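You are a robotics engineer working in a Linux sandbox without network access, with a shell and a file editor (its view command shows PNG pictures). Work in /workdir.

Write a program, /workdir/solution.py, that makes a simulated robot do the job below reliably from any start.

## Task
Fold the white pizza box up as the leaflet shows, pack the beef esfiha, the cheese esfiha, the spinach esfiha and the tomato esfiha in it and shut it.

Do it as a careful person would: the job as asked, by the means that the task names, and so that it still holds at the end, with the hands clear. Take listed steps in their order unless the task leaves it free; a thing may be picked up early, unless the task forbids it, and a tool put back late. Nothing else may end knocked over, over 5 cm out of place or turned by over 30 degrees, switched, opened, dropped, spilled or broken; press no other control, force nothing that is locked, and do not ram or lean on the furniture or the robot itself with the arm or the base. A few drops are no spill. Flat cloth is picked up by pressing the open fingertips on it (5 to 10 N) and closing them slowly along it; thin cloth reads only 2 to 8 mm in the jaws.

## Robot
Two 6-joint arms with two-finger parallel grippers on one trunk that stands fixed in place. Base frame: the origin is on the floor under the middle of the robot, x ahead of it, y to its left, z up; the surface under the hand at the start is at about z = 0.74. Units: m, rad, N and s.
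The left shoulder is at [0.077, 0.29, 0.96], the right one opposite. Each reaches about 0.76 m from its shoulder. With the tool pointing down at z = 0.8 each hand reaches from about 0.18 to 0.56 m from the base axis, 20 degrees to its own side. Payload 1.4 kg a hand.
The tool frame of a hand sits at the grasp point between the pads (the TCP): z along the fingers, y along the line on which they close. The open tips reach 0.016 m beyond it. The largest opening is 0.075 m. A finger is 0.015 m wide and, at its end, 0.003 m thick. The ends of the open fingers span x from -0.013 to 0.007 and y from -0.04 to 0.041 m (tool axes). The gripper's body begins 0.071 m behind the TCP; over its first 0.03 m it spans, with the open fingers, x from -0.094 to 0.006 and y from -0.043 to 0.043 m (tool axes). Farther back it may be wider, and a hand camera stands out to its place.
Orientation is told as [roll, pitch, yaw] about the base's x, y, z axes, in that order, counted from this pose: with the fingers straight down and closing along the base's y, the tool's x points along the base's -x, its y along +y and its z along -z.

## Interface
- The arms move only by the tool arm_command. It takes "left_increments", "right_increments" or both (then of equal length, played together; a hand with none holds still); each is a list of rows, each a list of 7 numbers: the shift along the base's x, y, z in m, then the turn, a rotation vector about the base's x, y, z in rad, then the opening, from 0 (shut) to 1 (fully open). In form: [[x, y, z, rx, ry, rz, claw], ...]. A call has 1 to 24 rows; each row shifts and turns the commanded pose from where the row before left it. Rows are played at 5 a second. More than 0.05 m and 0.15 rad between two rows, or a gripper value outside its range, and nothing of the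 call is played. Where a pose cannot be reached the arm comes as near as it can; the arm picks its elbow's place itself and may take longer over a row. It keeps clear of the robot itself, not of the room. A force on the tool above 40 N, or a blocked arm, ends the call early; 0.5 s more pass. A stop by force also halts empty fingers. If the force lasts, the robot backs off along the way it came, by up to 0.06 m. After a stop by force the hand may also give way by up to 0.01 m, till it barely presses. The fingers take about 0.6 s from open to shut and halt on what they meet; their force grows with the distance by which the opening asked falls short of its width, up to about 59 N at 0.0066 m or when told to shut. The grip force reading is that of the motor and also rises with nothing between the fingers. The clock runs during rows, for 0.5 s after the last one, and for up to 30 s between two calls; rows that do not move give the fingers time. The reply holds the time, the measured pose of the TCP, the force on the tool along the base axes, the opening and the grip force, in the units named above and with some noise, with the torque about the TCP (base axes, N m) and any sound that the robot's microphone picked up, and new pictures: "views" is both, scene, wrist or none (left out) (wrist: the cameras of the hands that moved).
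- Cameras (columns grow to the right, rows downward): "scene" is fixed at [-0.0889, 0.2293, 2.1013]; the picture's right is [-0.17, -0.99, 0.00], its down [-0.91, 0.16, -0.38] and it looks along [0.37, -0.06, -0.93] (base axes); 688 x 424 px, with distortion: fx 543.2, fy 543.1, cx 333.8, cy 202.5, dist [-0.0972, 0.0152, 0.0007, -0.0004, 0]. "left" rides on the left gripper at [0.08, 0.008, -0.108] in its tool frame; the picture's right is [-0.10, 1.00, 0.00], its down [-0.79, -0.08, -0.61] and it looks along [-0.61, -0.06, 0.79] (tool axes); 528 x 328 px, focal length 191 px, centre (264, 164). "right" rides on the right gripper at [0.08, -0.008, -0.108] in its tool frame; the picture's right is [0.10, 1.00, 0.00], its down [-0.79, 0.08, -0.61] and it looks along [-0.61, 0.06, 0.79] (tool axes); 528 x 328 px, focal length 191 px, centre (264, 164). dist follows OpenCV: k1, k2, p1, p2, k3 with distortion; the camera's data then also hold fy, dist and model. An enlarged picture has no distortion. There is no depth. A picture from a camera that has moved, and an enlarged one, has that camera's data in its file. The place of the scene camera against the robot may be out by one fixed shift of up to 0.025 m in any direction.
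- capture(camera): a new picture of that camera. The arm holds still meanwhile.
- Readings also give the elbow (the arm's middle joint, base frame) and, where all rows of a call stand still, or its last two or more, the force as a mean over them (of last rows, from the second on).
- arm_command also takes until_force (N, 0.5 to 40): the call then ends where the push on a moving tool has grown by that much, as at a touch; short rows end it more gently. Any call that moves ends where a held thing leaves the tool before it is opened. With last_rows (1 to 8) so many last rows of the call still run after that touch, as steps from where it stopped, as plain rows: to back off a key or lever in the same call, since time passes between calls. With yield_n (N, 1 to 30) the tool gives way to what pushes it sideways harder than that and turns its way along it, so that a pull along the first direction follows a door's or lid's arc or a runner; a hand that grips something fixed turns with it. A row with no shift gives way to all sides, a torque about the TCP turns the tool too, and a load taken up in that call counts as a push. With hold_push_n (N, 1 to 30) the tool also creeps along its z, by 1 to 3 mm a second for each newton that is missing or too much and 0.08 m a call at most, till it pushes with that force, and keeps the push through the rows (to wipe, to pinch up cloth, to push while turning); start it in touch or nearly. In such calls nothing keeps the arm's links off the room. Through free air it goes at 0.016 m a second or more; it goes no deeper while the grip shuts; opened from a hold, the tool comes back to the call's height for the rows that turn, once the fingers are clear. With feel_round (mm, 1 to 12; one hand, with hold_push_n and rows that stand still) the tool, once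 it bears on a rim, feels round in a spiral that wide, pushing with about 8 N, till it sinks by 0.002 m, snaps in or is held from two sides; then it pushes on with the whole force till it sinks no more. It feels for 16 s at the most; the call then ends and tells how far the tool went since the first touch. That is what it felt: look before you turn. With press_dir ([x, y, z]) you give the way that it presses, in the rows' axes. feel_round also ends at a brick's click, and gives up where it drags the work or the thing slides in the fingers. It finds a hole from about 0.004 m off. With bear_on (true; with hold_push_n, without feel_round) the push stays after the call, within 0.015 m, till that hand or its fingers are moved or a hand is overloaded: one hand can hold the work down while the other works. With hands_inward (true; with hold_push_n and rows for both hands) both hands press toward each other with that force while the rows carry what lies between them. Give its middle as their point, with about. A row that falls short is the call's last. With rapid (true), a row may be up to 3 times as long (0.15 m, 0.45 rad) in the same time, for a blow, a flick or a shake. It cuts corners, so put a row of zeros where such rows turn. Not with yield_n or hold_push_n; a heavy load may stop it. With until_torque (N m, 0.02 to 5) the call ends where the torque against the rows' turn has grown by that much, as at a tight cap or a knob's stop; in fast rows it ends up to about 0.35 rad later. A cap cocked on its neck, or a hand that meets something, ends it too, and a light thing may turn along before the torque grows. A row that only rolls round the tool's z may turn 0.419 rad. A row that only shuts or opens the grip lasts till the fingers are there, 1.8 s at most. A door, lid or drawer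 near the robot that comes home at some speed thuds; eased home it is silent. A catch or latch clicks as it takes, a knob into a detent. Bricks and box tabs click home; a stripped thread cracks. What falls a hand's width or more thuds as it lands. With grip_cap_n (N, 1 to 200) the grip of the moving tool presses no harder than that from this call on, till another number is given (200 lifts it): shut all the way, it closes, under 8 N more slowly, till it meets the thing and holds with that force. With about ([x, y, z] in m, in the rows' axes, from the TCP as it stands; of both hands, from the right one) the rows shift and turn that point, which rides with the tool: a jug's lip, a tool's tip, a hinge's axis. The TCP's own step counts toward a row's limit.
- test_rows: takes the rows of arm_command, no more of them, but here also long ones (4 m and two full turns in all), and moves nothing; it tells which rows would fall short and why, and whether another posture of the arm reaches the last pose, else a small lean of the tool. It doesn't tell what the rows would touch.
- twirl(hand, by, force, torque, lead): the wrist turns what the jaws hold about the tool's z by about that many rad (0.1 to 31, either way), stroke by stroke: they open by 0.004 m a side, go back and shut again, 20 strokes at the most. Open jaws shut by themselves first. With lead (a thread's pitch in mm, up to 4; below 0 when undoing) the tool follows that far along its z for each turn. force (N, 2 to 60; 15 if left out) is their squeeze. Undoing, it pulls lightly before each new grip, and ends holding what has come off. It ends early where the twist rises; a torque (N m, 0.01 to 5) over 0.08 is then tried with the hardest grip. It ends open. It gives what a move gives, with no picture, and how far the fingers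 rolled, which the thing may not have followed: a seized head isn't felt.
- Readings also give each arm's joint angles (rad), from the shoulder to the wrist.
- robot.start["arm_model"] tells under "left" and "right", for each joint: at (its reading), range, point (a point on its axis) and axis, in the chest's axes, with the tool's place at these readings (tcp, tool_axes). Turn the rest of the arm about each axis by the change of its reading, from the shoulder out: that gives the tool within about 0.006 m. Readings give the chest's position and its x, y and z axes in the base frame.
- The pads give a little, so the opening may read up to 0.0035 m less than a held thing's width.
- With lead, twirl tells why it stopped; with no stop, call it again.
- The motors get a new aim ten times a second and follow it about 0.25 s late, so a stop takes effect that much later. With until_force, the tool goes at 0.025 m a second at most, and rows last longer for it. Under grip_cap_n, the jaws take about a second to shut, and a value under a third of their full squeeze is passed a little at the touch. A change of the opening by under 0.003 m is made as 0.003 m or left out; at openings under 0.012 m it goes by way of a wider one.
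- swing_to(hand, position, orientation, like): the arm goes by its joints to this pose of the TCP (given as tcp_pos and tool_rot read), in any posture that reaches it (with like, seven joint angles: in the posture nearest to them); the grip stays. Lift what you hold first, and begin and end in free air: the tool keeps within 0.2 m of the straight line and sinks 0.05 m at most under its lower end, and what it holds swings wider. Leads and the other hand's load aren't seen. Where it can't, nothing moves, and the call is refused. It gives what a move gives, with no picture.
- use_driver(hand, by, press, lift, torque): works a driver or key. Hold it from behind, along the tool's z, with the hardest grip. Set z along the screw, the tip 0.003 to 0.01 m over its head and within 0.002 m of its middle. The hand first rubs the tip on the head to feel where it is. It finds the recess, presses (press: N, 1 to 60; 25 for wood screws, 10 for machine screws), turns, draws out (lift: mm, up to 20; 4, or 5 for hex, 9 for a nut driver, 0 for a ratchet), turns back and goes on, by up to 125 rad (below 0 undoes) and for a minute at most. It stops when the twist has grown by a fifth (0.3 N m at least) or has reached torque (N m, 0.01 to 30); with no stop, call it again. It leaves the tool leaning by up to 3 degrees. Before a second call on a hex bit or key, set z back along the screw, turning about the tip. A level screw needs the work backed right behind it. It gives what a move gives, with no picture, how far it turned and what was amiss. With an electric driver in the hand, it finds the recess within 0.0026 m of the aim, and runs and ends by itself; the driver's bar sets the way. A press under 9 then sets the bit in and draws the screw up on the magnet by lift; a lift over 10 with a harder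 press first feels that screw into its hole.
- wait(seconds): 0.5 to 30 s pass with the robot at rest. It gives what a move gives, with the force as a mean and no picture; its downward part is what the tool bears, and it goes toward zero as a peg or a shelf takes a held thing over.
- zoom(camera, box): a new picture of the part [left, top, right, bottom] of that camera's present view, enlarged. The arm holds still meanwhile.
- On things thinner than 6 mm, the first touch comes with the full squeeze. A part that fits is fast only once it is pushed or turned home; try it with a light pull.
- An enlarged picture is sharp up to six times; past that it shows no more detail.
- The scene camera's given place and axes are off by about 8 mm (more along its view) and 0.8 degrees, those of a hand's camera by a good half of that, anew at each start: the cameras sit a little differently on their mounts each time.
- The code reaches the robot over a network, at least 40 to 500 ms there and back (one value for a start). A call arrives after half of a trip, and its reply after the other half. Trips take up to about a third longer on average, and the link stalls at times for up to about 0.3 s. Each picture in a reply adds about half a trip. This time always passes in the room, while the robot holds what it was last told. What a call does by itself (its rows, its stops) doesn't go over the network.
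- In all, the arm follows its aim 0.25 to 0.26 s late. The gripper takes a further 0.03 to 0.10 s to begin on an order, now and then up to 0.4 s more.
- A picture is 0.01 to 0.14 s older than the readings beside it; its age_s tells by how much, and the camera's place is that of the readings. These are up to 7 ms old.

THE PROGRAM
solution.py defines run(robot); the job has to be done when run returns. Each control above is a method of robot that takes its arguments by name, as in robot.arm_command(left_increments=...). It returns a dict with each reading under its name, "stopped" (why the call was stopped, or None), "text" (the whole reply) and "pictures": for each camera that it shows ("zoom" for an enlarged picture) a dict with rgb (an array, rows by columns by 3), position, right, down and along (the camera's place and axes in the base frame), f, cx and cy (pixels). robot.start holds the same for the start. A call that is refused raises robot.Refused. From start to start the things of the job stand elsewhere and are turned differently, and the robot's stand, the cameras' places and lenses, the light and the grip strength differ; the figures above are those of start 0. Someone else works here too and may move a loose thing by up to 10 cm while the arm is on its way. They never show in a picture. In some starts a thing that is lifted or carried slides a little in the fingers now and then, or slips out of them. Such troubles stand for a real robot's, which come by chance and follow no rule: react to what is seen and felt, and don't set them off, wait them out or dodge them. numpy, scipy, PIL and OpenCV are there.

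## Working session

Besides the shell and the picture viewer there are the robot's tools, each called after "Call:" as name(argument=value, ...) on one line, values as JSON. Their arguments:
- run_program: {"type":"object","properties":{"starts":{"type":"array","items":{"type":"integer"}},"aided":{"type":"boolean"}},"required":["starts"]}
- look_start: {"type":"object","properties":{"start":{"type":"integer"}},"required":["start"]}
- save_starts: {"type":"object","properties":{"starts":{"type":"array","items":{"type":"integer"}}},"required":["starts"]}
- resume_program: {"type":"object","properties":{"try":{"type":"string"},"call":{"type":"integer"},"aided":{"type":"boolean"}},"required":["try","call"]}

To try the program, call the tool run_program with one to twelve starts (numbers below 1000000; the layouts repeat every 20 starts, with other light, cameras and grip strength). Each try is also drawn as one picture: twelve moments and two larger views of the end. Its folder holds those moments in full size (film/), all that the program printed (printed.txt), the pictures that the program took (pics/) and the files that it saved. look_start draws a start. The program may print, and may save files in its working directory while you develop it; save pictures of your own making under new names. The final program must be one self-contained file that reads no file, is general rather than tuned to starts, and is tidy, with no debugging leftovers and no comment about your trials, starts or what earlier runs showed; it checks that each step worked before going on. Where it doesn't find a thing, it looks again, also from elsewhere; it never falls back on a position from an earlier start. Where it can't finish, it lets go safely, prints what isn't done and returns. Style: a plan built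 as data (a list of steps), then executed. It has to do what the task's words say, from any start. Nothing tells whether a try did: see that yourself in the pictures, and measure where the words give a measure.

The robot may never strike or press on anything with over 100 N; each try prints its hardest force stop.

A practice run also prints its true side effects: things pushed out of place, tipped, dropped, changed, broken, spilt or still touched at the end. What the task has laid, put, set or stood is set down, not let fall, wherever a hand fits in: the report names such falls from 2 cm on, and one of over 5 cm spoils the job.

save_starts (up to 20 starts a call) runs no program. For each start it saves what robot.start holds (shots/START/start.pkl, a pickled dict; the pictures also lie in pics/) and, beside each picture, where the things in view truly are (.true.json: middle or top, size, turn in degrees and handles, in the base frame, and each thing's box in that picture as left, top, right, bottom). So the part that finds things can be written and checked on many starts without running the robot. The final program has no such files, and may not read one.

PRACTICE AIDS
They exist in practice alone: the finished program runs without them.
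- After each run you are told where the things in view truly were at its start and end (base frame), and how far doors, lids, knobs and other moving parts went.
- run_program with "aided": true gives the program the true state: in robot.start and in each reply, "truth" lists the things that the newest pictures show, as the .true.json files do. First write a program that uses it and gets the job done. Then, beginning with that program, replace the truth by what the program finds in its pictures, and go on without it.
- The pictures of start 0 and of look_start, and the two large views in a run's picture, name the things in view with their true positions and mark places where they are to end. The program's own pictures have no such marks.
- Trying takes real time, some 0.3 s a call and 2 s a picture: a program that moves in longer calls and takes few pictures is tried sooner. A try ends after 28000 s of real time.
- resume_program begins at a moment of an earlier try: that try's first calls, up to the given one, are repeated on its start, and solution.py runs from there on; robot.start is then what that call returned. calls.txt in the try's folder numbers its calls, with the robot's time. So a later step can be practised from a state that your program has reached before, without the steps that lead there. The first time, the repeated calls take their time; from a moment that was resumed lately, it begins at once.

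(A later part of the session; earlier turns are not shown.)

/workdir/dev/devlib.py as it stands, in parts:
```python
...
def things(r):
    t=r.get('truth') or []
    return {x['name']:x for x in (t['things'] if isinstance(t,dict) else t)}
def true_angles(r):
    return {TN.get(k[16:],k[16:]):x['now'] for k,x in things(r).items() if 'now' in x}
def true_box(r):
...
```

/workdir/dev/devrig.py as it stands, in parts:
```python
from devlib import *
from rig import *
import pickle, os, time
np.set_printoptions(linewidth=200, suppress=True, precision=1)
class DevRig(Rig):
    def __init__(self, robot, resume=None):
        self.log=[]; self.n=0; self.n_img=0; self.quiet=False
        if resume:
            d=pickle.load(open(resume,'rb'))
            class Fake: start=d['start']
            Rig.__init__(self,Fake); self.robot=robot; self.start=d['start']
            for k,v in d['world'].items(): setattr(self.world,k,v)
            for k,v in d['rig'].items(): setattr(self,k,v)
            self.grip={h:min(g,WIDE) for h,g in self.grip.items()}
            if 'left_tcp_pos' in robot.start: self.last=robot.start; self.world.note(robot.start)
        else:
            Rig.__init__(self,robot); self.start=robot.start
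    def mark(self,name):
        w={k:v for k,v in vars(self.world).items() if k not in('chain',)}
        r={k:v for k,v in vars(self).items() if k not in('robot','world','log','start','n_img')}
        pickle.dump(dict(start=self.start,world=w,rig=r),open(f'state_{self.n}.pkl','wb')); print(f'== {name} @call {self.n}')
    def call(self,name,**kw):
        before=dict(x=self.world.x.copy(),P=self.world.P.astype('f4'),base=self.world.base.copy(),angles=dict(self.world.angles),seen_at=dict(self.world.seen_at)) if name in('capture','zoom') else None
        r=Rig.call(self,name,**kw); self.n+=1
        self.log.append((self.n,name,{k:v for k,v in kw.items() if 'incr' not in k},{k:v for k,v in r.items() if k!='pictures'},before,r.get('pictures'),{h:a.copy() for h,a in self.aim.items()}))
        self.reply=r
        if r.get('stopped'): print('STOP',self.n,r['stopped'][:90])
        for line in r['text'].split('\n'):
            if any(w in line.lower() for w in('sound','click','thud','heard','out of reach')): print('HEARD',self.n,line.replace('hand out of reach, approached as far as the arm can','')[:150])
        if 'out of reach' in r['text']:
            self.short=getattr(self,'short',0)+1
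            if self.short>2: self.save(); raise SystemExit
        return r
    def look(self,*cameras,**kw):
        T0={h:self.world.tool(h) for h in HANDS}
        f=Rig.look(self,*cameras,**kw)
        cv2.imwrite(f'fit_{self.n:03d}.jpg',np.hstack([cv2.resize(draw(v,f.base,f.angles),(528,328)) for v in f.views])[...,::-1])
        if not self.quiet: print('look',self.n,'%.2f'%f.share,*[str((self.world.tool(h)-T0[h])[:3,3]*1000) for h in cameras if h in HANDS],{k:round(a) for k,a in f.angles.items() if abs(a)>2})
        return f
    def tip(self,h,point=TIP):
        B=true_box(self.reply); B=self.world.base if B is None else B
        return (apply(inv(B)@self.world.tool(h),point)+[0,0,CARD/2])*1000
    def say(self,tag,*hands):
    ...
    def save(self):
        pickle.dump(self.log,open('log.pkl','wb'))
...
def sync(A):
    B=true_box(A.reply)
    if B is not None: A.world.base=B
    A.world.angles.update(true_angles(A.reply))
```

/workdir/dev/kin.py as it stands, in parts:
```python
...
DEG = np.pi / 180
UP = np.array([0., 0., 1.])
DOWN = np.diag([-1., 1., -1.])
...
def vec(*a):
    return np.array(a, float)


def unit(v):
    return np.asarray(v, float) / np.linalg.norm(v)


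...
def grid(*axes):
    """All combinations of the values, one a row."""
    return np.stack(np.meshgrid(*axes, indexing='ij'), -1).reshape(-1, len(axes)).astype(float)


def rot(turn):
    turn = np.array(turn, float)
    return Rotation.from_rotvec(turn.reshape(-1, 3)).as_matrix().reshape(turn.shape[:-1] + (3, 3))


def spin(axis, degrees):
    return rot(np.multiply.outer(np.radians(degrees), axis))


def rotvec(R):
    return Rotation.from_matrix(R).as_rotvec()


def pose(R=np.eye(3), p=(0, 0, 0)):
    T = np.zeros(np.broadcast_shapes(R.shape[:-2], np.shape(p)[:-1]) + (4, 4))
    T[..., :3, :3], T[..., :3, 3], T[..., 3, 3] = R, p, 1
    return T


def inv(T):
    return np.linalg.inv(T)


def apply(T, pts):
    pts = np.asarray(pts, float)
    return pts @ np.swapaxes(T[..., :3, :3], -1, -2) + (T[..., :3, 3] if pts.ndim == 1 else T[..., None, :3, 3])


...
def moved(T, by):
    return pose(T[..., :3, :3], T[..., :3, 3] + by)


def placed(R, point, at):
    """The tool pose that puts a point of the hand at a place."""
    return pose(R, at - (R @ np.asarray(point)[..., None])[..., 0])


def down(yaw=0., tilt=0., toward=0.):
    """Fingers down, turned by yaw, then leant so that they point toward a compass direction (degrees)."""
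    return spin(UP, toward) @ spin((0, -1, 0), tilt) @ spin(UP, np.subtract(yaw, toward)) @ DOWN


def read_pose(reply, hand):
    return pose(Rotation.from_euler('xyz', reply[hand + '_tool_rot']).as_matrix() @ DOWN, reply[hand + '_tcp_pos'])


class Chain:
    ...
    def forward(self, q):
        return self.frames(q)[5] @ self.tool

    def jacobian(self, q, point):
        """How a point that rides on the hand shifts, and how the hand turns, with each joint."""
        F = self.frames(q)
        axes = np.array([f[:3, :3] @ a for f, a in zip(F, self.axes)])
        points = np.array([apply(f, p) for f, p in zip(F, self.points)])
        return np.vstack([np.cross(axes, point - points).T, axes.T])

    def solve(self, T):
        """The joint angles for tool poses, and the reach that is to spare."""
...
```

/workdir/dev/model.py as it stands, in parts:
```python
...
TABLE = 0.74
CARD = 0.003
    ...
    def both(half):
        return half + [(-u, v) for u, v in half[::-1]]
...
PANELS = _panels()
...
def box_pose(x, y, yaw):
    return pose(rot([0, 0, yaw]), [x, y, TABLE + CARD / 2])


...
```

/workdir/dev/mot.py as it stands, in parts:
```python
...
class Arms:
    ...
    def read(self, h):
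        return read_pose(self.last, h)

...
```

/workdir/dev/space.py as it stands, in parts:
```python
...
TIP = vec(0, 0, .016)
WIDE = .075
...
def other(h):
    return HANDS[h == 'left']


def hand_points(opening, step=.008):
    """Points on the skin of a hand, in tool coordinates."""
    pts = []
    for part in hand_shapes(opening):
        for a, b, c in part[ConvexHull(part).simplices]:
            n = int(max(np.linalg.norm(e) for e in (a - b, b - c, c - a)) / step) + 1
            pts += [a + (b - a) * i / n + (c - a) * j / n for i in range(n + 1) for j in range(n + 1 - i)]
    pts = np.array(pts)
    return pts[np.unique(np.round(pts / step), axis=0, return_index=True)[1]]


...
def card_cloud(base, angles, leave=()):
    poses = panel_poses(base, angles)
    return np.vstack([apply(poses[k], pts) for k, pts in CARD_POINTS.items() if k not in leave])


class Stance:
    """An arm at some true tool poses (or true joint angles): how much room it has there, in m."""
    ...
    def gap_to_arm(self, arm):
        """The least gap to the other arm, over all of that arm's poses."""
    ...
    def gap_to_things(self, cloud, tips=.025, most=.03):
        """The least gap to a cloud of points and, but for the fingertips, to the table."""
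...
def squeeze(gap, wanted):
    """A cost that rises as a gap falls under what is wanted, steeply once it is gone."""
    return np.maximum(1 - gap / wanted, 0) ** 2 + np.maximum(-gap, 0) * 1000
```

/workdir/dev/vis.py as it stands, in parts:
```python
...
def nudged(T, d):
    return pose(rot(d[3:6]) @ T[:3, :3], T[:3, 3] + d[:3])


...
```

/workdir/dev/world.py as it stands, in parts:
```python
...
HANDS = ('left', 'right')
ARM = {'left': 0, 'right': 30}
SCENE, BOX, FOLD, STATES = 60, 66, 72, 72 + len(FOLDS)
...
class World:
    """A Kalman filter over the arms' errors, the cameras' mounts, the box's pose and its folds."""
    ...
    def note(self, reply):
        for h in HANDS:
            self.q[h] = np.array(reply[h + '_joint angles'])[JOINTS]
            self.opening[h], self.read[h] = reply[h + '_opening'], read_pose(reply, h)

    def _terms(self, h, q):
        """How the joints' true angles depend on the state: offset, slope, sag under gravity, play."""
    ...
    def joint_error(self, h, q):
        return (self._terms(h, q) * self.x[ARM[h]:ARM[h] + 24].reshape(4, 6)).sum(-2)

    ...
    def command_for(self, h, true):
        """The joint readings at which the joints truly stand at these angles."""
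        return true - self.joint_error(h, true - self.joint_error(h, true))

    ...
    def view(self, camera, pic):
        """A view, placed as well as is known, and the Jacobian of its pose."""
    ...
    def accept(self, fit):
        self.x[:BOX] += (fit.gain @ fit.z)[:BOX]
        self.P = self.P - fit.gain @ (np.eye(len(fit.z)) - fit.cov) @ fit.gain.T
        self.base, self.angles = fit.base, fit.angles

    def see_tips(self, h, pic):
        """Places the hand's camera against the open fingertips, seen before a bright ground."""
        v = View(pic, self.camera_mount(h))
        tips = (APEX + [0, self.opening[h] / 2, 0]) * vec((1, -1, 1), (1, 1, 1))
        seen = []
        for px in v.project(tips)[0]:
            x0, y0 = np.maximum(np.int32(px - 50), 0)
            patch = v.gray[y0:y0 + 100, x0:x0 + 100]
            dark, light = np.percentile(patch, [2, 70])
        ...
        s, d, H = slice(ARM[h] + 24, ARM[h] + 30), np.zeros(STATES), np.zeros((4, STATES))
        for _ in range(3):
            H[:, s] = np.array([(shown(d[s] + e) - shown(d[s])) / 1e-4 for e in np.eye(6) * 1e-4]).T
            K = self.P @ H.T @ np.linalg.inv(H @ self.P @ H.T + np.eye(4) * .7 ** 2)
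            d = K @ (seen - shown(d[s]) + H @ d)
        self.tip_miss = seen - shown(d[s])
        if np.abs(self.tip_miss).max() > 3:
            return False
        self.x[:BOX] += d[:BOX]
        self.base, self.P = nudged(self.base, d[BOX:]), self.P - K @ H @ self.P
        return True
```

```bash
cd /workdir/dev; sed -i 's/step=.008/step=.011/' space.py; cat > rig.py <<'E'
from space import *

STIFFNESS = vec(165, 305, 280, 15.5, 14, 10)
FLEX = vec(.06, .06, .06, .5, .5, .5) * DEG
PARK = {'left': pose(down(20), [.27, .45, .98]), 'right': pose(down(-20), [.27, -.42, .96])}


class Trouble(Exception):
    pass


class Rig:
    """Moves the hands to true poses and keeps the world model up to date."""

    def __init__(self, robot):
        self.robot, self.last = robot, robot.start
        self.world = World(robot.start)
        self.aim = {h: read_pose(robot.start, h) for h in HANDS}
        self.goal = {h: self.aim[h].copy() for h in HANDS}
        self.grip = dict.fromkeys(HANDS, WIDE)
        self.push = dict.fromkeys(HANDS, vec(0, 0, 0))
        self.things = np.zeros((0, 3))

    def call(self, name, **kw):
        reply = getattr(self.robot, name)(**kw)
        if 'left_tcp_pos' in reply:
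            self.last = reply
            self.world.note(reply)
        return reply

    def rebase(self, h):
        self.aim[h], self.goal[h], self.push[h] = self.world.read[h].copy(), self.world.tool(h), vec(0, 0, 0)

    def command(self, h, T, force):
        """The pose to ask for so that the soft arm truly gets to T and there presses with its fingertips."""
        ch = self.world.chain[h]
        true = ch.solve(T)[0]
        give = ch.jacobian(true, apply(T, TIP))[:3].T @ force / STIFFNESS
        return T @ inv(ch.forward(true)) @ ch.forward(self.world.command_for(h, true) + give)

    def play(self, paths, step=.03, turn=.12, **kw):
        """paths: hand -> list of (true pose, opening or None, force), played together. Returns why it stopped, or None."""
        rows = {h: [] for h in paths}
        for points in zip(*paths.values()):
            legs = {}
            for h, (T, grip, force) in zip(paths, points):
                aim, grip = self.command(h, T, vec(*force)), self.grip[h] if grip is None else grip
                legs[h] = aim[:3, 3] - self.aim[h][:3, 3], rotvec(aim[:3, :3] @ self.aim[h][:3, :3].T), self.grip[h], grip
                self.aim[h], self.goal[h], self.grip[h], self.push[h] = aim, T, grip, vec(*force)
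            n = int(max(max(np.linalg.norm(s) / step, np.linalg.norm(r) / turn) for s, r, _, _ in legs.values())) + 1
            for h, (s, r, g0, g1) in legs.items():
                rows[h] += [[*(s / n).tolist(), *(r / n).tolist(), float(np.clip((g0 + (g1 - g0) * (i + 1) / n) / WIDE, 0, 1))] for i in range(n)]
        for i in range(0, len(rows[h]), 24):
            reply = self.call('arm_command', **{h + '_increments': r[i:i + 24] for h, r in rows.items()}, **kw)
            if reply['stopped'] or 'out of reach' in reply['text']:
                for h in rows:
                    self.rebase(h)
                return reply['stopped'] or 'out of reach'

    def go(self, h, T, grip=None, force=(0, 0, 0), **kw):
        return self.play({h: [(T, grip, force)]}, **kw)

    def tool(self, h):
        """The true pose of a tool, with the bending of the links under its load."""
        ch, T = self.world.chain[h], self.world.tool(h)
        J = ch.jacobian(ch.solve(T)[0], apply(T, TIP))
        bend = -J @ (FLEX * (J[:3].T @ self.push[h]))
        return placed(rot(bend[3:]) @ T[:3, :3], TIP, apply(T, TIP) + bend[:3])

    def stance(self, h, T=None, grip=None):
        return Stance(self.world, h, self.goal[h] if T is None else T, self.grip[h] if grip is None else grip)

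    def cloud(self, *states, leave=()):
        """What stands up from the table: the card as it is and in these other states, and the other things."""
        W = self.world
        pts = np.vstack([card_cloud(W.base, {**W.angles, **state}, leave) for state in ({},) + states] + [self.things])
        return cKDTree(pts[pts[:, 2] > TABLE + 2 * CARD])

    def route(self, h, T, grip):
        """Poses that lead to T: up, over by the joints, and down."""
        ch, cloud, arm = self.world.chain[h], self.cloud(), self.stance(other(h))
        ends = []
        for end in (self.goal[h], T):
            home = unit((ch.points[0] - end[:3, 3]) * (1, 1, 0))
            steps = [(0, 0)] + [(up, back) for up in (.03, .065, .11, .17, .25) for back in (0, .3, .7)]
            shifts = np.array([up * (UP + back * home) for up, back in steps])
            S = Stance(self.world, h, moved(end, shifts), grip)
            free = np.minimum(S.own, S.gap_to_arm(arm)) > np.minimum(S.own[0], .003) - .003
            free[0] = S.gap_to_things(cloud, tips=-1)[0] > .02
            ends.append([(S.T[i], S.q[i], np.linalg.norm(shifts[i]) + steps[i][1] * .1) for i in np.flatnonzero(free)])
        park = ch.solve(PARK[h])[0]
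        ways = [(ca + cb + .3 * len(via), a, [qa] + via + [qb], b) for a, qa, ca in ends[0] for b, qb, cb in ends[1] for via in ([], [park])]
        best = None
        for cost, a, stops, b in sorted(ways, key=lambda way: way[0]):
            if best and cost > best[0]:
                break
            q = np.vstack([np.linspace(p, r, int((np.abs(r - p) / (.07, .07, .1, .13, .13, .14)).max()) + 2)[1:] for p, r in zip(stops, stops[1:])])
            S = Stance(self.world, h, None, grip, np.r_[stops[:1], q])
            cost += squeeze(min(S.body.min(), S.gap_to_arm(arm).min()), .01) * .2 + squeeze(S.gap_to_things(cloud, tips=-1).min(), .02)
            if best is None or cost < best[0]:
                best = cost, list(S.T)
        if best is None or best[0] > 3:
            raise Trouble(f'no clear way for the {h} hand')
        return best[1] + [T]

    def travel(self, h, T, grip=None):
        path = self.route(h, T, max(self.grip[h], grip or 0))
        return self.play({h: [(p, None if i == 0 else grip, (0, 0, 0)) for i, p in enumerate(path)]}, step=.049, turn=.149)

    def picture(self, camera):
        return self.world.view(camera, self.call('capture', camera=camera)['pictures'][camera])

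    def look(self, *cameras, tries=1):
        self.call('wait', seconds=.5)
        fit = self.world.fit([self.picture(c) for c in cameras], tries)
        if fit.share > .5:
            self.world.accept(fit)
        return fit

    def in_world(self, T):
        """Poses given in the box's axes (z from the table) as poses in the base frame."""
        return moved(self.world.base, -UP * CARD / 2) @ T

    def at(self, u, v, z, R, point=TIP):
        return self.in_world(placed(R, point, vec(u, v, z)))
E
cat > job.py <<'E'
from rig import *

NONE = vec(0, 0, 0)


def lowest_tip(R):
    """The corner of the fingertip that comes down first."""
    return TIP + np.clip(-R[..., 2, :1] * .05, -.006, .006) * vec(1, 0, 0)


class Hands(Rig):
    """What the hands can do with the card."""

    def holds(self, h, us, vs, cloud):
        """The ways in which a hand can press on the card, with their cost."""
        ch = self.world.chain[h]
        spots = grid(us, vs)
        to = self.at(*spots.mean(0), 0, DOWN)[:3, 3] - ch.points[0]
        heading = np.degrees(np.arctan2(to[1], to[0]))
        g = grid(np.arange(-105, 106, 35), (0, 12, 24, 34, 42, 50), (-50, -25, 0, 25, 50))
        g = g[(g[:, 1] > 0) | (g[:, 2] == 0)]
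        R = down(heading + g[:, 0], g[:, 1], heading + g[:, 2])
        at = apply(self.world.base, np.c_[spots, np.full(len(spots), CARD / 2)])
        T = placed(R, lowest_tip(R), at[:, None]).reshape(-1, 4, 4)
        cost = ((g[:, 1] / 70) ** 2 + .15 * ((spots - spots.mean(0)) ** 2).sum(1, keepdims=True) / .05 ** 2).ravel()
        S = self.stance(h, T, 0)
        cost += squeeze(S.reach, .015) + squeeze(S.body, .012)
        keep = np.argsort(cost)[:900]
        S = self.stance(h, T[keep], 0)
        return S, cost[keep] + squeeze(S.gap_to_things(cloud), .012)

    def pair(self, h, paths, cost, grip, us, vs, states):
        """Picks one of a working hand's paths, and a pose for the other hand to hold the card down meanwhile."""
        S = self.stance(h, paths, grip)
        cost = cost + squeeze(S.reach.min(1), .012) + squeeze(S.body.min(1), .01)
        holds, hold_cost = self.holds(other(h), us, vs, self.cloud(*states))
        best = np.inf, None, None
        for i in np.argsort(cost)[:25]:
            if cost[i] + hold_cost.min() < best[0]:
                total = cost[i] + hold_cost + squeeze(holds.gap_to_arm(self.stance(h, paths[i], grip)), .02)
                best = min(best, (total.min(), i, total.argmin()))
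        return best[0], best[1], holds.T[best[2]]

    def hold(self, h, T, force):
        self.travel(h, moved(T, UP * .012), 0)
        self.go(h, moved(T, UP * .003), step=.005)
        self.play({h: [(T, None, -UP * force * share) for share in (0, .15, .35, .6, .8, 1)]})

    def let_go(self, h):
        T, push = self.goal[h], self.push[h]
        self.play({h: [(T, None, push * share) for share in (.6, .3, 0)] + [(moved(T, UP * .015), None, NONE)]})

    def flap_stroke(self, name, along, flip, wedge, lean, grip, angles):
        """Poses, in the box's axes, of a hand whose outer pad takes a flat flap's edge through these angles; also the forces."""
        _, hinge, axis, outline = PANELS[name]
        out = np.cross(UP, axis)
        length = ((outline - hinge[:2]) @ out[:2]).max()
        flip, wedge, lean, along = (np.asarray(a)[..., None] for a in (flip, wedge, lean, along))
        R = spin(axis, -wedge) @ spin(out, lean) @ pose(np.c_[axis, out, -UP] * (-1, 1, 1))[:3, :3] @ spin(UP, 180 * flip)
        pad = lowest_tip(R) + (1 - 2 * flip)[..., None] * vec(0, grip / 2, 0)
        radial, normal = spin(axis, angles) @ out, spin(axis, angles) @ UP
        depth = np.interp(angles, (10, 55), (0, .012))[:, None]
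        slope = spin(axis, np.maximum(angles, 90 - wedge)) @ out
        tip = hinge + along[..., None] * axis + UP * CARD / 2 + length * radial - normal * CARD / 2 - depth * slope
        force = normal * np.interp(angles, (0, 45), (0, .27 / .042))[:, None] - radial * np.interp(angles, (0, 20, 55), (7, 7, 0))[:, None]
        return placed(R, pad, tip), force
E
python - <<'E'
s=open('devrig.py').read()
s=s.replace('from rig import *','from job import *').replace('class DevRig(Rig)','class DevRig(Hands)')
s=s.replace("inv(B)@self.world.tool(h)","inv(B)@self.tool(h)").replace("Rig.call(self","Hands.call(self").replace("Rig.look(self","Hands.look(self").replace("Rig.__init__","Hands.__init__")
open('devrig.py','w').write(s)
E
cat > b.sh <<'E'
#!/bin/bash
cd /workdir/dev
cat kin.py model.py vis.py world.py space.py rig.py job.py devlib.py devrig.py "$@" | grep -vE '^from (devrig|kin|vis|model|job|devlib|world|rig|food|seq|space|find) import' > ../solution.py
python3 -m py_compile ../solution.py
E
cat > dry.py <<'E'
from devrig import *
class Fake:
    def __init__(s,n): s.start=pickle.load(open(f'/workdir/shots/{n}/start.pkl','rb'))
E
cat > t19.py <<'E'
from dry import *
A=Hands(Fake(17)); W=A.world
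g=grid((-.06,-.03,0,.03,.06),(0,1),(5,10,15),(-24,-12,0,12,24))
for name,poses in (('sideF',[(.381,.153,14),(.28,.13,0),(.3,.214,-24),(.46,.164,0),(.46,.2,18),(.42,.2,16),(.41,.05,19)]),('sideN',[(.381,.153,14),(.345,.13,0),(.345,.13,10),(.345,.2,0),(.345,.2,-10),(.46,.17,0)])):
  for x,y,yaw in poses:
    W.base=box_pose(x,y,yaw*DEG); W.angles['sideF']=90*(name=='sideN')
    for grip in (.04,.075):
      t=time.time()
      T,F=A.flap_stroke(name,*g.T,grip,vec(0,50,100,160)); T=A.in_world(T)
      cost=(g[:,0]/.1)**2*.3+((g[:,2]-12)/20)**2+(g[:,3]/50)**2
      s=1 if name=='sideN' else -1
      c,i,H=A.pair('left',T,cost,grip,s*vec(-.0,.025,.05),(-.06,-.03,0),[{name:a} for a in (90,130,160)])
      S=A.stance('left',T[i],grip); SH=A.stance('right',H,0)
      print(name,x,y,yaw,grip,'%.2f'%c,g[i]*[1000,1,1,1],apply(inv(W.base)@H,TIP)[:2]*1000,'tilt %.0f'%np.degrees(np.arccos(-H[2,2])),np.r_[S.reach.min(),S.body.min(),SH.reach,SH.body,SH.gap_to_arm(S)]*1000,'%.1fs'%(time.time()-t))
E
python t19.py
```

```text
sideF 0.381 0.153 14 0.04 0.08 [ 0.  0. 10.  0.] [-51.1 -26.6] tilt 12 [ 21.4 200.8  69.   50.8  23.1] 0.6s
sideF 0.381 0.153 14 0.075 0.12 [-30.   1.  10. -12.] [-26.4 -28.8] tilt 12 [ 14.4 147.2  29.4  72.   23.7] 0.9s
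sideF 0.28 0.13 0 0.04 0.31 [-30.   1.  10.   0.] [ -1.1 -54.3] tilt 24 [ 17.4  95.5 113.9   8.9  22.6] 1.0s
sideF 0.28 0.13 0 0.075 0.34 [-30.   1.  15.   0.] [ -1.1 -54.3] tilt 24 [ 17.9  72.6 113.9   8.9  17.2] 0.9s
sideF 0.3 0.214 -24 0.04 0.19 [-30.   1.  15.   0.] [ -3.6 -55.2] tilt 12 [ 45.5 135.3  39.6  10.5  22.2] 0.9s
sideF 0.3 0.214 -24 0.075 0.29 [-30.   1.  15.   0.] [-25.1 -24.9] tilt 34 [ 49.  115.6  98.4  15.3  19.1] 1.0s
sideF 0.46 0.164 0 0.04 3.16 [  0.   1.   5. -24.] [-26.6 -29.1] tilt 12 [ -1.5 265.3  20.4 140.3  20.4] 0.2s
sideF 0.46 0.164 0 0.075 0.29 [-30.   1.   5. -12.] [-19.6 -62.5] tilt 12 [ 12.2 240.4  28.3 138.1  26.7] 0.2s
sideF 0.46 0.2 18 0.04 0.16 [-30.   1.  10. -12.] [-50.8 -27.4] tilt 12 [ 14.8 234.6  15.7 142.4  27.1] 0.2s
sideF 0.46 0.2 18 0.075 0.11 [-30.   1.  10.   0.] [-47.9 -31.7] tilt 12 [ 14.9 224.6  13.5 125.9  19.4] 0.2s
sideF 0.42 0.2 16 0.04 0.08 [ 0.  1. 10.  0.] [-49.3 -31.6] tilt 12 [ 12.3 213.1  26.   93.5  29.2] 0.3s
sideF 0.42 0.2 16 0.075 0.09 [ 0.  1. 15.  0.] [-49.3 -31.6] tilt 12 [ 12.8 202.   26.   93.5  21.9] 0.5s
sideF 0.41 0.05 19 0.04 0.16 [-30.   0.  10. -12.] [-53.6 -25.3] tilt 12 [ 13.4 210.4  31.1  80.5  26.9] 0.3s
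sideF 0.41 0.05 19 0.075 0.18 [-30.   0.  10. -12.] [-25.9 -54.1] tilt 12 [ 26.5 194.2  41.2 142.4  22.7] 0.4s
sideN 0.381 0.153 14 0.04 0.41 [ 0.  1. 10. 12.] [ 30.8 -60.2] tilt 34 [ 58.4   9.5  77.4 117.   17.1] 1.3s
sideN 0.381 0.153 14 0.075 0.29 [30.  1. 15. 12.] [ 31. -60.] tilt 24 [ 46.3   8.9  42.8 120.3  24.8] 1.2s
sideN 0.345 0.13 0 0.04 8.23 [60.  0.  5.  0.] [ 28.7 -25.3] tilt 12 [  7.5  -5.4  26.  105.   22.4] 0.5s
sideN 0.345 0.13 0 0.075 0.30 [30.  0.  5. 12.] [ 30.7 -58.2] tilt 12 [11.7 11.4 61.5 67.6 26.5] 0.5s
sideN 0.345 0.13 10 0.04 2.01 [ 30.   1.   5. -12.] [ 51.5 -55.1] tilt 34 [ 82.    1.   66.  182.5   5. ] 0.7s
sideN 0.345 0.13 10 0.075 1.10 [ 60.   1.   5. -12.] [ 29.6 -56.6] tilt 34 [ 73.    9.7  71.2 136.1   7.9] 1.0s
sideN 0.345 0.2 0 0.04 8.08 [30.  0.  5.  0.] [ 28.3 -25.4] tilt 24 [ 18.7  -5.4  17.6 109.2  23.1] 0.4s
sideN 0.345 0.2 0 0.075 0.33 [30.  0.  5. 12.] [  4.9 -58.1] tilt 12 [24.3 11.3 16.2 56.  20.9] 0.5s
sideN 0.345 0.2 -10 0.04 0.37 [30.  0.  5. 12.] [ 30.1 -56.9] tilt 12 [28.1  7.6 16.2 60.7 42.9] 0.3s
sideN 0.345 0.2 -10 0.075 0.18 [ 0.  0. 10. 12.] [ 30.1 -56.9] tilt 12 [22.6  9.  16.2 60.7 19.8] 0.4s
sideN 0.46 0.17 0 0.04 0.27 [30.  0. 10.  0.] [  5.9 -59.1] tilt 24 [ 27.1  86.6  12.6 155.1  28. ] 1.0s
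sideN 0.46 0.17 0 0.075 0.27 [30.  0. 10.  0.] [  5.9 -59.1] tilt 24 [ 28.4 103.2  12.6 155.1  23.1] 1.0s
```

```bash
cd /workdir/dev; cat > e11.py <<'E'
def fold(A,name,us,vs,alongs,peak=160,verbose=True):
    W=A.world; grip=WIDE
    g=grid(alongs,(0,1),(5,10,15),(-24,-12,0,12,24))
    T,F=A.flap_stroke(name,*g.T,grip,vec(0,50,100,160))
    cost=((g[:,0]-np.mean(alongs))/.1)**2*.3+((g[:,2]-12)/20)**2+(g[:,3]/50)**2
    c,i,H=A.pair('left',A.in_world(T),cost,grip,us,vs,[{name:a} for a in (90,130,160)])
    print(name,'cost %.2f'%c,g[i]*[1000,1,1,1],apply(inv(W.base)@H,TIP)[:2]*1000)
    out=W.base[:3,:3]@np.cross(UP,PANELS[name][2])
    def path(angles):
        T,F=A.flap_stroke(name,*g[i],grip,vec(*angles)); return [(t,None,W.base[:3,:3]@f) for t,f in zip(A.in_world(T),F)]
    A.travel('left',moved(path([0])[0][0],out*.008+UP*.035),grip); A.look('left'); sync(A)
    A.hold('right',H,25); A.say('hold','right'); A.mark('held')
    T0,_,F0=path([0])[0]
    pad=vec(0,(1-2*g[i,1])*grip/2,.016)
    def say(tag): print(A.n,tag,A.tip('left',pad),np.round(W.base[:3,:3].T@A.last['left_force']),{k:round(a) for k,a in true_angles(A.reply).items() if abs(a)>1},(true_box(A.reply)-W.base)[:2,3]*1000)
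    A.play({'left':[(moved(T0,out*.008+UP*.004),None,NONE),(moved(T0,out*.008),None,-UP*2)]}); say('down')
    A.play({'left':[(T0,None,F0*s-UP*2) for s in (0,.3,.6,1)]}); say('in')
    for a,b in ((0,12),(12,24),(24,48),(48,90),(90,130),(130,peak)):
        A.play({'left':path(np.linspace(a,b,int((b-a)/6)+1)[1:])}); say(b)
        if true_angles(A.reply).get(name,99)<b*.4: return
    A.call('wait',seconds=8); say('wait')
    A.play({'left':[(t,None,f*s) for (t,_,f),s in zip(path(np.linspace(peak,70,10)),np.linspace(1,0,10))]+[(moved(path([70])[0][0],UP*.03+out*.01),None,NONE)]}); say('back')
    A.let_go('right'); sync(A); A.mark('done')
def run(robot):
    A=DevRig(robot,resume='/workdir/runs/008_start17/state_28.pkl'); A.reply=robot.start; W=A.world; sync(A)
    fold(A,'sideF',(0,-.025,-.05),(-.06,-.03,0),(-.06,-.03,0,.03,.06))
    A.save()
E
./b.sh e11.py
```

```text
(no output)
```

Call:
resume_program(try="008_start17", call=28, aided=true)

```text
start 17: the program ran to its end; ended at 56 s after 9 calls; force stops 0; side effects: esfiha box is still touched; esfiha box right side is still touched; picture: runs/022_start17/film.png
truly, at the start (base frame, m): white pizza box middle [0.381, 0.153, 0.741], turned 14.0 degrees; beef esfiha middle [0.253, -0.211, 0.752], turned -97.0 degrees; white pizza box inside top [0.381, 0.155, 0.743], turned 14.0 degrees; cheese esfiha middle [0.327, -0.163, 0.752], turned -27.0 degrees; spinach esfiha middle [0.388, -0.227, 0.752], turned 43.0 degrees; tomato esfiha middle [0.462, -0.179, 0.752], turned 113.0 degrees; esfiha tray middle [0.358, -0.195, 0.744], turned -97.0 degrees; white pizza box left side middle [0.269, 0.125, 0.741], turned to 0.0 degrees (shut 90.0, open 0.0); white pizza box left front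 ear middle [0.299, 0.006, 0.741], turned to -0.0 degrees (shut 90.0, open 0.0); white pizza box front wall middle [0.41, 0.036, 0.741], turned to -0.0 degrees (shut 90.0, open 0.0); white pizza box wall top middle [0.417, 0.009, 0.741], turned to -0.0 degrees (shut 90.0, open 0.0); white pizza box inner wall middle [0.424, -0.017, 0.741], turned to 0.0 degrees (shut 90.0, open 0.0); white pizza box left back ear middle [0.24, 0.242, 0.741], turned to 0.0 degrees (shut 90.0, open 0.0); white pizza box back wall middle [0.352, 0.27, 0.741], turned to -0.0 degrees (shut 90.0, open 0.0); white pizza box right side middle [0.494, 0.181, 0.741], turned to 0.0 degrees (shut 90.0, open 0.0); white pizza box right front ear middle [0.523, 0.062, 0.741], turned to -0.0 degrees (shut 90.0, open 0.0)
truly, at the end (base frame, m): white pizza box middle [0.381, 0.153, 0.741], turned 14.0 degrees; beef esfiha middle [0.253, -0.211, 0.752], turned -97.0 degrees; white pizza box inside top [0.381, 0.155, 0.743], turned 14.0 degrees; cheese esfiha middle [0.327, -0.163, 0.752], turned -27.0 degrees; spinach esfiha middle [0.388, -0.227, 0.752], turned 43.0 degrees; tomato esfiha middle [0.462, -0.179, 0.752], turned 113.0 degrees; white pizza box right side middle [0.493, 0.181, 0.742], turned to 1.9 degrees (shut 90.0, open 0.0); white pizza box left side middle [0.269, 0.125, 0.741], turned to 0.0 degrees (shut 90.0, open 0.0); white pizza box right back ear middle [0.464, 0.298, 0.742], turned to 0.0 degrees (shut 90.0, open 0.0); white pizza box front wall middle [0.41, 0.036, 0.741], turned to 0.0 degrees (shut 90.0, open 0.0); white pizza box left front ear middle [0.299, 0.006, 0.742], turned to 0.0 degrees (shut 90.0, open 0.0); white pizza box wall top middle [0.417, 0.009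, 0.742], turned to -0.0 degrees (shut 90.0, open 0.0); white pizza box back wall middle [0.352, 0.27, 0.741], turned to 0.0 degrees (shut 90.0, open 0.0); white pizza box inner wall middle [0.424, -0.017, 0.742], turned to -0.0 degrees (shut 90.0, open 0.0); white pizza box right front ear middle [0.523, 0.062, 0.742], turned to 0.0 degrees (shut 90.0, open 0.0); white pizza box left back ear middle [0.24, 0.242, 0.741], turned to 0.0 degrees (shut 90.0, open 0.0)
truly, parts that move: white pizza box left side turns from 90 (shut) to 0 (open) degrees: 0 at the start, 0 to 0 on the way, 0 at the end; white pizza box left front ear turns from 90 (shut) to 0 (open) degrees: -0 at the start, -0 to -0 on the way, 0 at the end; white pizza box front wall turns from 90 (shut) to 0 (open) degrees: -0 at the start, -0 to -0 on the way, 0 at the end; white pizza box wall top turns from 90 (shut) to 0 (open) degrees: -0 at the start, -0 to -0 on the way, -0 at the end; white pizza box inner wall turns from 90 (shut) to 0 (open) degrees: 0 at the start, 0 to 0 on the way, -0 at the end; white pizza box left back ear turns from 90 (shut) to 0 (open) degrees: 0 at the start, 0 to 0 on the way, 0 at the end; white pizza box back wall turns from 90 (shut) to 0 (open) degrees: -0 at the start, -0 to -0 on the way, 0 at the end; white pizza box right side turns from 90 (shut) to 0 (open) degrees: 0 at the start, 0 to 1.9 on the way, 1.9 at the end
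sideF cost 0.12 [-30.   1.  15.   0.] [-49.2 -31.6]
look 31 0.95 [ 2.7 -3.4  1.4] {}
34 hold r[-51.9 -30.8   4.5] F[-0.  1. 25.] box[0. 0. 0.] t0 {}
== held @call 34
35 down [148.7  29.5   2.9] [ 4. -1.  7.] {} [0. 0.]
36 in [149.7  26.4   3.1] [4. 1. 9.] {} [0. 0.]
37 12 [140.5  27.4   6.3] [ 8.  1. -1.] {'sideF': 2} [-0.2  0. ]
```

```bash
cd /workdir/dev; python - <<'E'
s=open('world.py').read()
s=s.replace('''    def see_tips(self''','''    def correct(self, d, H, K):
        self.x[:BOX] += d[:BOX]
        self.base, self.P = nudged(self.base, d[BOX:]), self.P - K @ H @ self.P

    def touched(self, h, point, too_high):
        """Learns from a point of a hand, in the base frame, that was believed higher than it is."""
        q, H = self.q[h], np.zeros((1, STATES))
        H[0, ARM[h]:ARM[h] + 24] = np.tile(self.chain[h].jacobian(q + self.joint_error(h, q), point)[2], 4) * self._terms(h, q).ravel()
        K = self.P @ H.T / (H @ self.P @ H.T + .0005 ** 2)
        self.correct(-K[:, 0] * too_high, H, K)

    def see_tips(self''')
s=s.replace('''        self.x[:BOX] += d[:BOX]
        self.base, self.P = nudged(self.base, d[BOX:]), self.P - K @ H @ self.P
        return True''','''        self.correct(d, H, K)
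        return True''')
open('world.py','w').write(s)
s=open('job.py').read()
s=s.replace('''    def hold(self, h, T, force):''','''    def feel(self, h, T, point, level=TABLE):
        """Lowers a point of the hand onto a level surface to learn how high the hand truly is."""
        for depth in (.003, .006, .010, .014):
            self.go(h, moved(T, UP * (level - depth - apply(T, point)[2])), step=.003)
            at = apply(self.world.tool(h), point)
            lag = at[2] - level + depth
            if lag > .0035:
                self.felt = at[2] + .4 * (lag - .001) - level
                self.world.touched(h, at, self.felt)
                return True
        return False

    def hold(self, h, T, force):''')
open('job.py','w').write(s)
s=open('e11.py').read()
a=s.index("    A.play({'left':[(moved(T0,out*.008+UP*.004)"); b=s.index("    for a,b in")
s=s[:a]+'''    A.go('left',moved(T0,out*.008+UP*.006)); print(A.feel('left',moved(T0,out*.008),pad+(0,(1-2*g[i,1])*.003,0)),A.felt); say('felt')
    T0,_,F0=path([0])[0]; T0=moved(T0,UP*.0008)
    A.play({'left':[(moved(T0,out*.008+UP*.002),None,NONE),(moved(T0,out*.005),None,NONE)]+[(T0,None,F0*s) for s in (0,.3,.6,1)]}); say('in')
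'''+s[b:]
open('e11.py','w').write(s)
E
./b.sh e11.py
```

```text
(no output)
```

Call:
resume_program(try="008_start17", call=28, aided=true)

```text
start 17: the program ran to its end; ended at 59 s after 11 calls; force stops 0; side effects: esfiha box is still touched; picture: runs/023_start17/film.png
truly, at the start (base frame, m): white pizza box middle [0.381, 0.153, 0.741], turned 14.0 degrees; beef esfiha middle [0.253, -0.211, 0.752], turned -97.0 degrees; white pizza box inside top [0.381, 0.155, 0.743], turned 14.0 degrees; cheese esfiha middle [0.327, -0.163, 0.752], turned -27.0 degrees; spinach esfiha middle [0.388, -0.227, 0.752], turned 43.0 degrees; tomato esfiha middle [0.462, -0.179, 0.752], turned 113.0 degrees; esfiha tray middle [0.358, -0.195, 0.744], turned -97.0 degrees; white pizza box left side middle [0.269, 0.125, 0.741], turned to 0.0 degrees (shut 90.0, open 0.0); white pizza box left front ear middle [0.299, 0.006, 0.741], turned to -0.0 degrees (shut 90.0, open 0.0); white pizza box front wall middle [0.41, 0.036, 0.741], turned to -0.0 degrees (shut 90.0, open 0.0); white pizza box wall top middle [0.417, 0.009, 0.741], turned to -0.0 degrees (shut 90.0, open 0.0); white pizza box inner wall middle [0.424, -0.017, 0.741], turned to 0.0 degrees (shut 90.0, open 0.0); white pizza box left back ear middle [0.24, 0.242, 0.741], turned to 0.0 degrees (shut 90.0, open 0.0); white pizza box back wall middle [0.352, 0.27, 0.741], turned to -0.0 degrees (shut 90.0, open 0.0); white pizza box right side middle [0.494, 0.181, 0.741], turned to 0.0 degrees (shut 90.0, open 0.0); white pizza box right front ear middle [0.523, 0.062, 0.741], turned to -0.0 degrees (shut 90.0, open 0.0)
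truly, at the end (base frame, m): white pizza box middle [0.381, 0.153, 0.741], turned 14.0 degrees; beef esfiha middle [0.253, -0.211, 0.752], turned -97.0 degrees; white pizza box inside top [0.381, 0.155, 0.743], turned 14.0 degrees; cheese esfiha middle [0.327, -0.163, 0.752], turned -27.0 degrees; spinach esfiha middle [0.388, -0.227, 0.752], turned 43.0 degrees; tomato esfiha middle [0.462, -0.179, 0.752], turned 113.0 degrees; white pizza box right side middle [0.493, 0.181, 0.741], turned to -0.0 degrees (shut 90.0, open 0.0); white pizza box left side middle [0.269, 0.125, 0.741], turned to 0.0 degrees (shut 90.0, open 0.0); white pizza box right back ear middle [0.464, 0.298, 0.742], turned to 0.0 degrees (shut 90.0, open 0.0); white pizza box front wall middle [0.41, 0.036, 0.741], turned to 0.0 degrees (shut 90.0, open 0.0); white pizza box left front ear middle [0.299, 0.006, 0.742], turned to 0.0 degrees (shut 90.0, open 0.0); white pizza box back wall middle [0.352, 0.27, 0.741], turned to 0.0 degrees (shut 90.0, open 0.0); white pizza box wall top middle [0.417, 0.009, 0.742], turned to -0.0 degrees (shut 90.0, open 0.0); white pizza box inner wall middle [0.424, -0.017, 0.742], turned to -0.0 degrees (shut 90.0, open 0.0); white pizza box right front ear middle [0.523, 0.062, 0.742], turned to 0.0 degrees (shut 90.0, open 0.0); white pizza box left back ear middle [0.24, 0.242, 0.741], turned to 0.0 degrees (shut 90.0, open 0.0)
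truly, parts that move: white pizza box left side turns from 90 (shut) to 0 (open) degrees: 0 at the start, 0 to 0 on the way, 0 at the end; white pizza box left front ear turns from 90 (shut) to 0 (open) degrees: -0 at the start, -0 to -0 on the way, 0 at the end; white pizza box front wall turns from 90 (shut) to 0 (open) degrees: -0 at the start, -0 to -0 on the way, 0 at the end; white pizza box wall top turns from 90 (shut) to 0 (open) degrees: -0 at the start, -0 to -0 on the way, -0 at the end; white pizza box inner wall turns from 90 (shut) to 0 (open) degrees: 0 at the start, 0 to 0 on the way, -0 at the end; white pizza box left back ear turns from 90 (shut) to 0 (open) degrees: 0 at the start, 0 to 0 on the way, 0 at the end; white pizza box back wall turns from 90 (shut) to 0 (open) degrees: -0 at the start, -0 to -0 on the way, 0 at the end; white pizza box right side turns from 90 (shut) to 0 (open) degrees: 0 at the start, 0 to 5.5 on the way, -0 at the end
sideF cost 0.12 [-30.   1.  15.   0.] [-49.2 -31.6]
look 31 0.95 [ 2.8 -3.3  1.3] {}
34 hold r[-53.  -30.2   4.3] F[-2. -2. 26.] box[0. 0. 0.] t0 {}
== held @call 34
True 0.0025831783223750904
36 felt [147.6  29.5  -0. ] [-3.  1.  8.] {} [0. 0.]
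37 in [139.9  26.9   1. ] [2. 4. 5.] {} [0. 0.]
38 12 [140.2  27.1   6.6] [ 1.  2. -2.] {'sideF': 6} [0. 0.]
39 24 [117.   30.6  14. ] [ 4. -1.  0.] {} [-0.2  0.2]
```

```bash
cd /workdir/dev; sed -i 's/(0, 20, 55), (7, 7, 0))/(0, 20, 55), (16, 15, 0))/' job.py; python - <<'E'
s=open('e11.py').read()
s=s.replace("    A.play({'left':[(moved(T0,out*.008+UP*.002),None,NONE),(moved(T0,out*.005),None,NONE)]+[(T0,None,F0*s) for s in (0,.3,.6,1)]}); say('in')",
"""    def both(p): return A.play({'left':p,'right':[(H,None,-UP*27-f*(.55,.55,0)) for _,_,f in p]})
    both([(moved(T0,out*.008+UP*.002),None,NONE),(moved(T0,out*.005),None,NONE)]+[(T0,None,F0*s) for s in (0,.2,.4,.6,.8,1)]); say('in')""")
s=s.replace("A.play({'left':path(np.linspace(a,b,int((b-a)/6)+1)[1:])})","both(path(np.linspace(a,b,int((b-a)/6)+1)[1:]))")
s=s.replace("A.play({'left':[(t,None,f*s) for (t,_,f),s in zip(path(np.linspace(peak,70,10)),np.linspace(1,0,10))]+[(moved(path([70])[0][0],UP*.03+out*.01),None,NONE)]})","both([(t,None,f*s) for (t,_,f),s in zip(path(np.linspace(peak,70,10)),np.linspace(1,0,10))]+[(moved(path([70])[0][0],UP*.03+out*.01),None,NONE)])")
s=s.replace("(true_box(A.reply)-W.base)[:2,3]*1000)","(true_box(A.reply)-W.base)[:2,3]*1000,A.tip('right'),np.round(W.base[:3,:3].T@A.last['right_force']))")
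open('e11.py','w').write(s)
E
./b.sh e11.py
```

```text
(no output)
```

Call:
resume_program(try="008_start17", call=28, aided=true)

```text
start 17: the program ran to its end; ended at 58 s after 10 calls; force stops 0; side effects: esfiha box is still touched; esfiha box right side is still touched; picture: runs/024_start17/film.png
truly, at the start (base frame, m): white pizza box middle [0.381, 0.153, 0.741], turned 14.0 degrees; beef esfiha middle [0.253, -0.211, 0.752], turned -97.0 degrees; white pizza box inside top [0.381, 0.155, 0.743], turned 14.0 degrees; cheese esfiha middle [0.327, -0.163, 0.752], turned -27.0 degrees; spinach esfiha middle [0.388, -0.227, 0.752], turned 43.0 degrees; tomato esfiha middle [0.462, -0.179, 0.752], turned 113.0 degrees; esfiha tray middle [0.358, -0.195, 0.744], turned -97.0 degrees; white pizza box left side middle [0.269, 0.125, 0.741], turned to 0.0 degrees (shut 90.0, open 0.0); white pizza box left front ear middle [0.299, 0.006, 0.741], turned to -0.0 degrees (shut 90.0, open 0.0); white pizza box front wall middle [0.41, 0.036, 0.741], turned to -0.0 degrees (shut 90.0, open 0.0); white pizza box wall top middle [0.417, 0.009, 0.741], turned to -0.0 degrees (shut 90.0, open 0.0); white pizza box inner wall middle [0.424, -0.017, 0.741], turned to 0.0 degrees (shut 90.0, open 0.0); white pizza box left back ear middle [0.24, 0.242, 0.741], turned to 0.0 degrees (shut 90.0, open 0.0); white pizza box back wall middle [0.352, 0.27, 0.741], turned to -0.0 degrees (shut 90.0, open 0.0); white pizza box right side middle [0.494, 0.181, 0.741], turned to 0.0 degrees (shut 90.0, open 0.0); white pizza box right front ear middle [0.523, 0.062, 0.741], turned to -0.0 degrees (shut 90.0, open 0.0)
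truly, at the end (base frame, m): white pizza box middle [0.381, 0.153, 0.741], turned 14.0 degrees; beef esfiha middle [0.253, -0.211, 0.752], turned -97.0 degrees; white pizza box inside top [0.381, 0.155, 0.743], turned 14.0 degrees; cheese esfiha middle [0.327, -0.163, 0.752], turned -27.0 degrees; spinach esfiha middle [0.388, -0.227, 0.752], turned 43.0 degrees; tomato esfiha middle [0.462, -0.179, 0.752], turned 113.0 degrees; white pizza box right side middle [0.494, 0.181, 0.742], turned to 2.3 degrees (shut 90.0, open 0.0); white pizza box left side middle [0.269, 0.125, 0.741], turned to 0.0 degrees (shut 90.0, open 0.0); white pizza box right back ear middle [0.464, 0.298, 0.742], turned to 0.0 degrees (shut 90.0, open 0.0); white pizza box front wall middle [0.41, 0.036, 0.741], turned to 0.0 degrees (shut 90.0, open 0.0); white pizza box left front ear middle [0.299, 0.006, 0.742], turned to 0.0 degrees (shut 90.0, open 0.0); white pizza box wall top middle [0.417, 0.009, 0.742], turned to -0.0 degrees (shut 90.0, open 0.0); white pizza box back wall middle [0.352, 0.27, 0.741], turned to 0.0 degrees (shut 90.0, open 0.0); white pizza box inner wall middle [0.424, -0.017, 0.742], turned to -0.0 degrees (shut 90.0, open 0.0); white pizza box right front ear middle [0.523, 0.062, 0.742], turned to 0.0 degrees (shut 90.0, open 0.0); white pizza box left back ear middle [0.24, 0.242, 0.741], turned to 0.0 degrees (shut 90.0, open 0.0)
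truly, parts that move: white pizza box left side turns from 90 (shut) to 0 (open) degrees: 0 at the start, 0 to 0 on the way, 0 at the end; white pizza box left front ear turns from 90 (shut) to 0 (open) degrees: -0 at the start, -0 to -0 on the way, 0 at the end; white pizza box front wall turns from 90 (shut) to 0 (open) degrees: -0 at the start, -0 to -0 on the way, 0 at the end; white pizza box wall top turns from 90 (shut) to 0 (open) degrees: -0 at the start, -0 to -0 on the way, -0 at the end; white pizza box inner wall turns from 90 (shut) to 0 (open) degrees: 0 at the start, 0 to 0 on the way, -0 at the end; white pizza box left back ear turns from 90 (shut) to 0 (open) degrees: 0 at the start, 0 to 0 on the way, 0 at the end; white pizza box back wall turns from 90 (shut) to 0 (open) degrees: -0 at the start, -0 to -0 on the way, 0 at the end; white pizza box right side turns from 90 (shut) to 0 (open) degrees: 0 at the start, 0 to 2.3 on the way, 2.3 at the end
sideF cost 0.12 [-30.   1.  15.   0.] [-49.2 -31.6]
look 31 0.94 [ 2.9 -3.   1. ] {}
34 hold r[-51.2 -30.3   4.5] F[ 0.  0. 24.] box[0. 0. 0.] t0 {}
== held @call 34
True 0.0027783740934664847
36 felt [148.1  30.   -0.1] [-2.  1.  8.] {} [0. 0.] [-51.3 -30.2   4.4] [ 0.  0. 25.]
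37 in [141.5  26.3   0.3] [9. 3. 4.] {} [0. 0.] [-51.1 -31.5   4.6] [-8.  0. 28.]
38 12 [144.   26.1   5.3] [15.  1. -2.] {'sideF': 2} [0. 0.] [-51.4 -30.9   5.1] [-9. -3. 27.]
```

```bash
cd /workdir/dev; cat > e12.py <<'E'
def run(robot):
    A=DevRig(robot,resume='/workdir/runs/024_start17/state_34.pkl'); A.reply=robot.start; W=A.world; sync(A)
    H=A.goal['right']; name='sideF'; grip=WIDE; out=W.base[:3,0]
    for wedge,Hf,z0 in ((15,12,0),(4,12,0),(4,12,-.001)):
        T0=A.in_world(A.flap_stroke(name,-.03,1,wedge,0,grip,vec(0))[0])[0]; pad=vec(0,-grip/2,.016)
        def say(tag): print(A.n,tag,A.tip('left',pad),(apply(inv(W.base)@W.tool('left'),pad)*1000+[0,0,1.5]),'tilt %.1f'%np.degrees(np.arcsin(-A.tool('left')[:3,2]@out)),np.round(W.base[:3,:3].T@A.last['left_force']),'%.1f'%(A.last['left_opening']*1000),round(true_angles(A.reply).get(name,-1),1))
        def both(p): return A.play({'left':p,'right':[(H,None,-UP*27-f*(.55,.55,0)) for _,_,f in p]})
        both([(moved(T0,out*.01+UP*.025),None,NONE),(moved(T0,out*.008+UP*.006),None,NONE)]); A.feel('left',moved(T0,out*.008),pad-(0,.003,0)); print('wedge',wedge,A.felt)
        T0=moved(T0,UP*z0)
        both([(moved(T0,out*.008+UP*.002),None,NONE),(moved(T0,out*.005),None,NONE)]+[(T0,None,-out*Hf*s) for s in (0,.2,.4,.6,.8,1)]); say('in')
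        for z in (3,6,9,12,16):
            both([(moved(T0,UP*z/1000),None,-out*Hf)]); say(z)
            if z==6: A.call('zoom',camera='left',box=[100,110,288,227])
        both([(moved(T0,out*.01+UP*.025),None,NONE)]); say('off')
    A.save()
E
./b.sh e12.py
```

```text
(no output)
```

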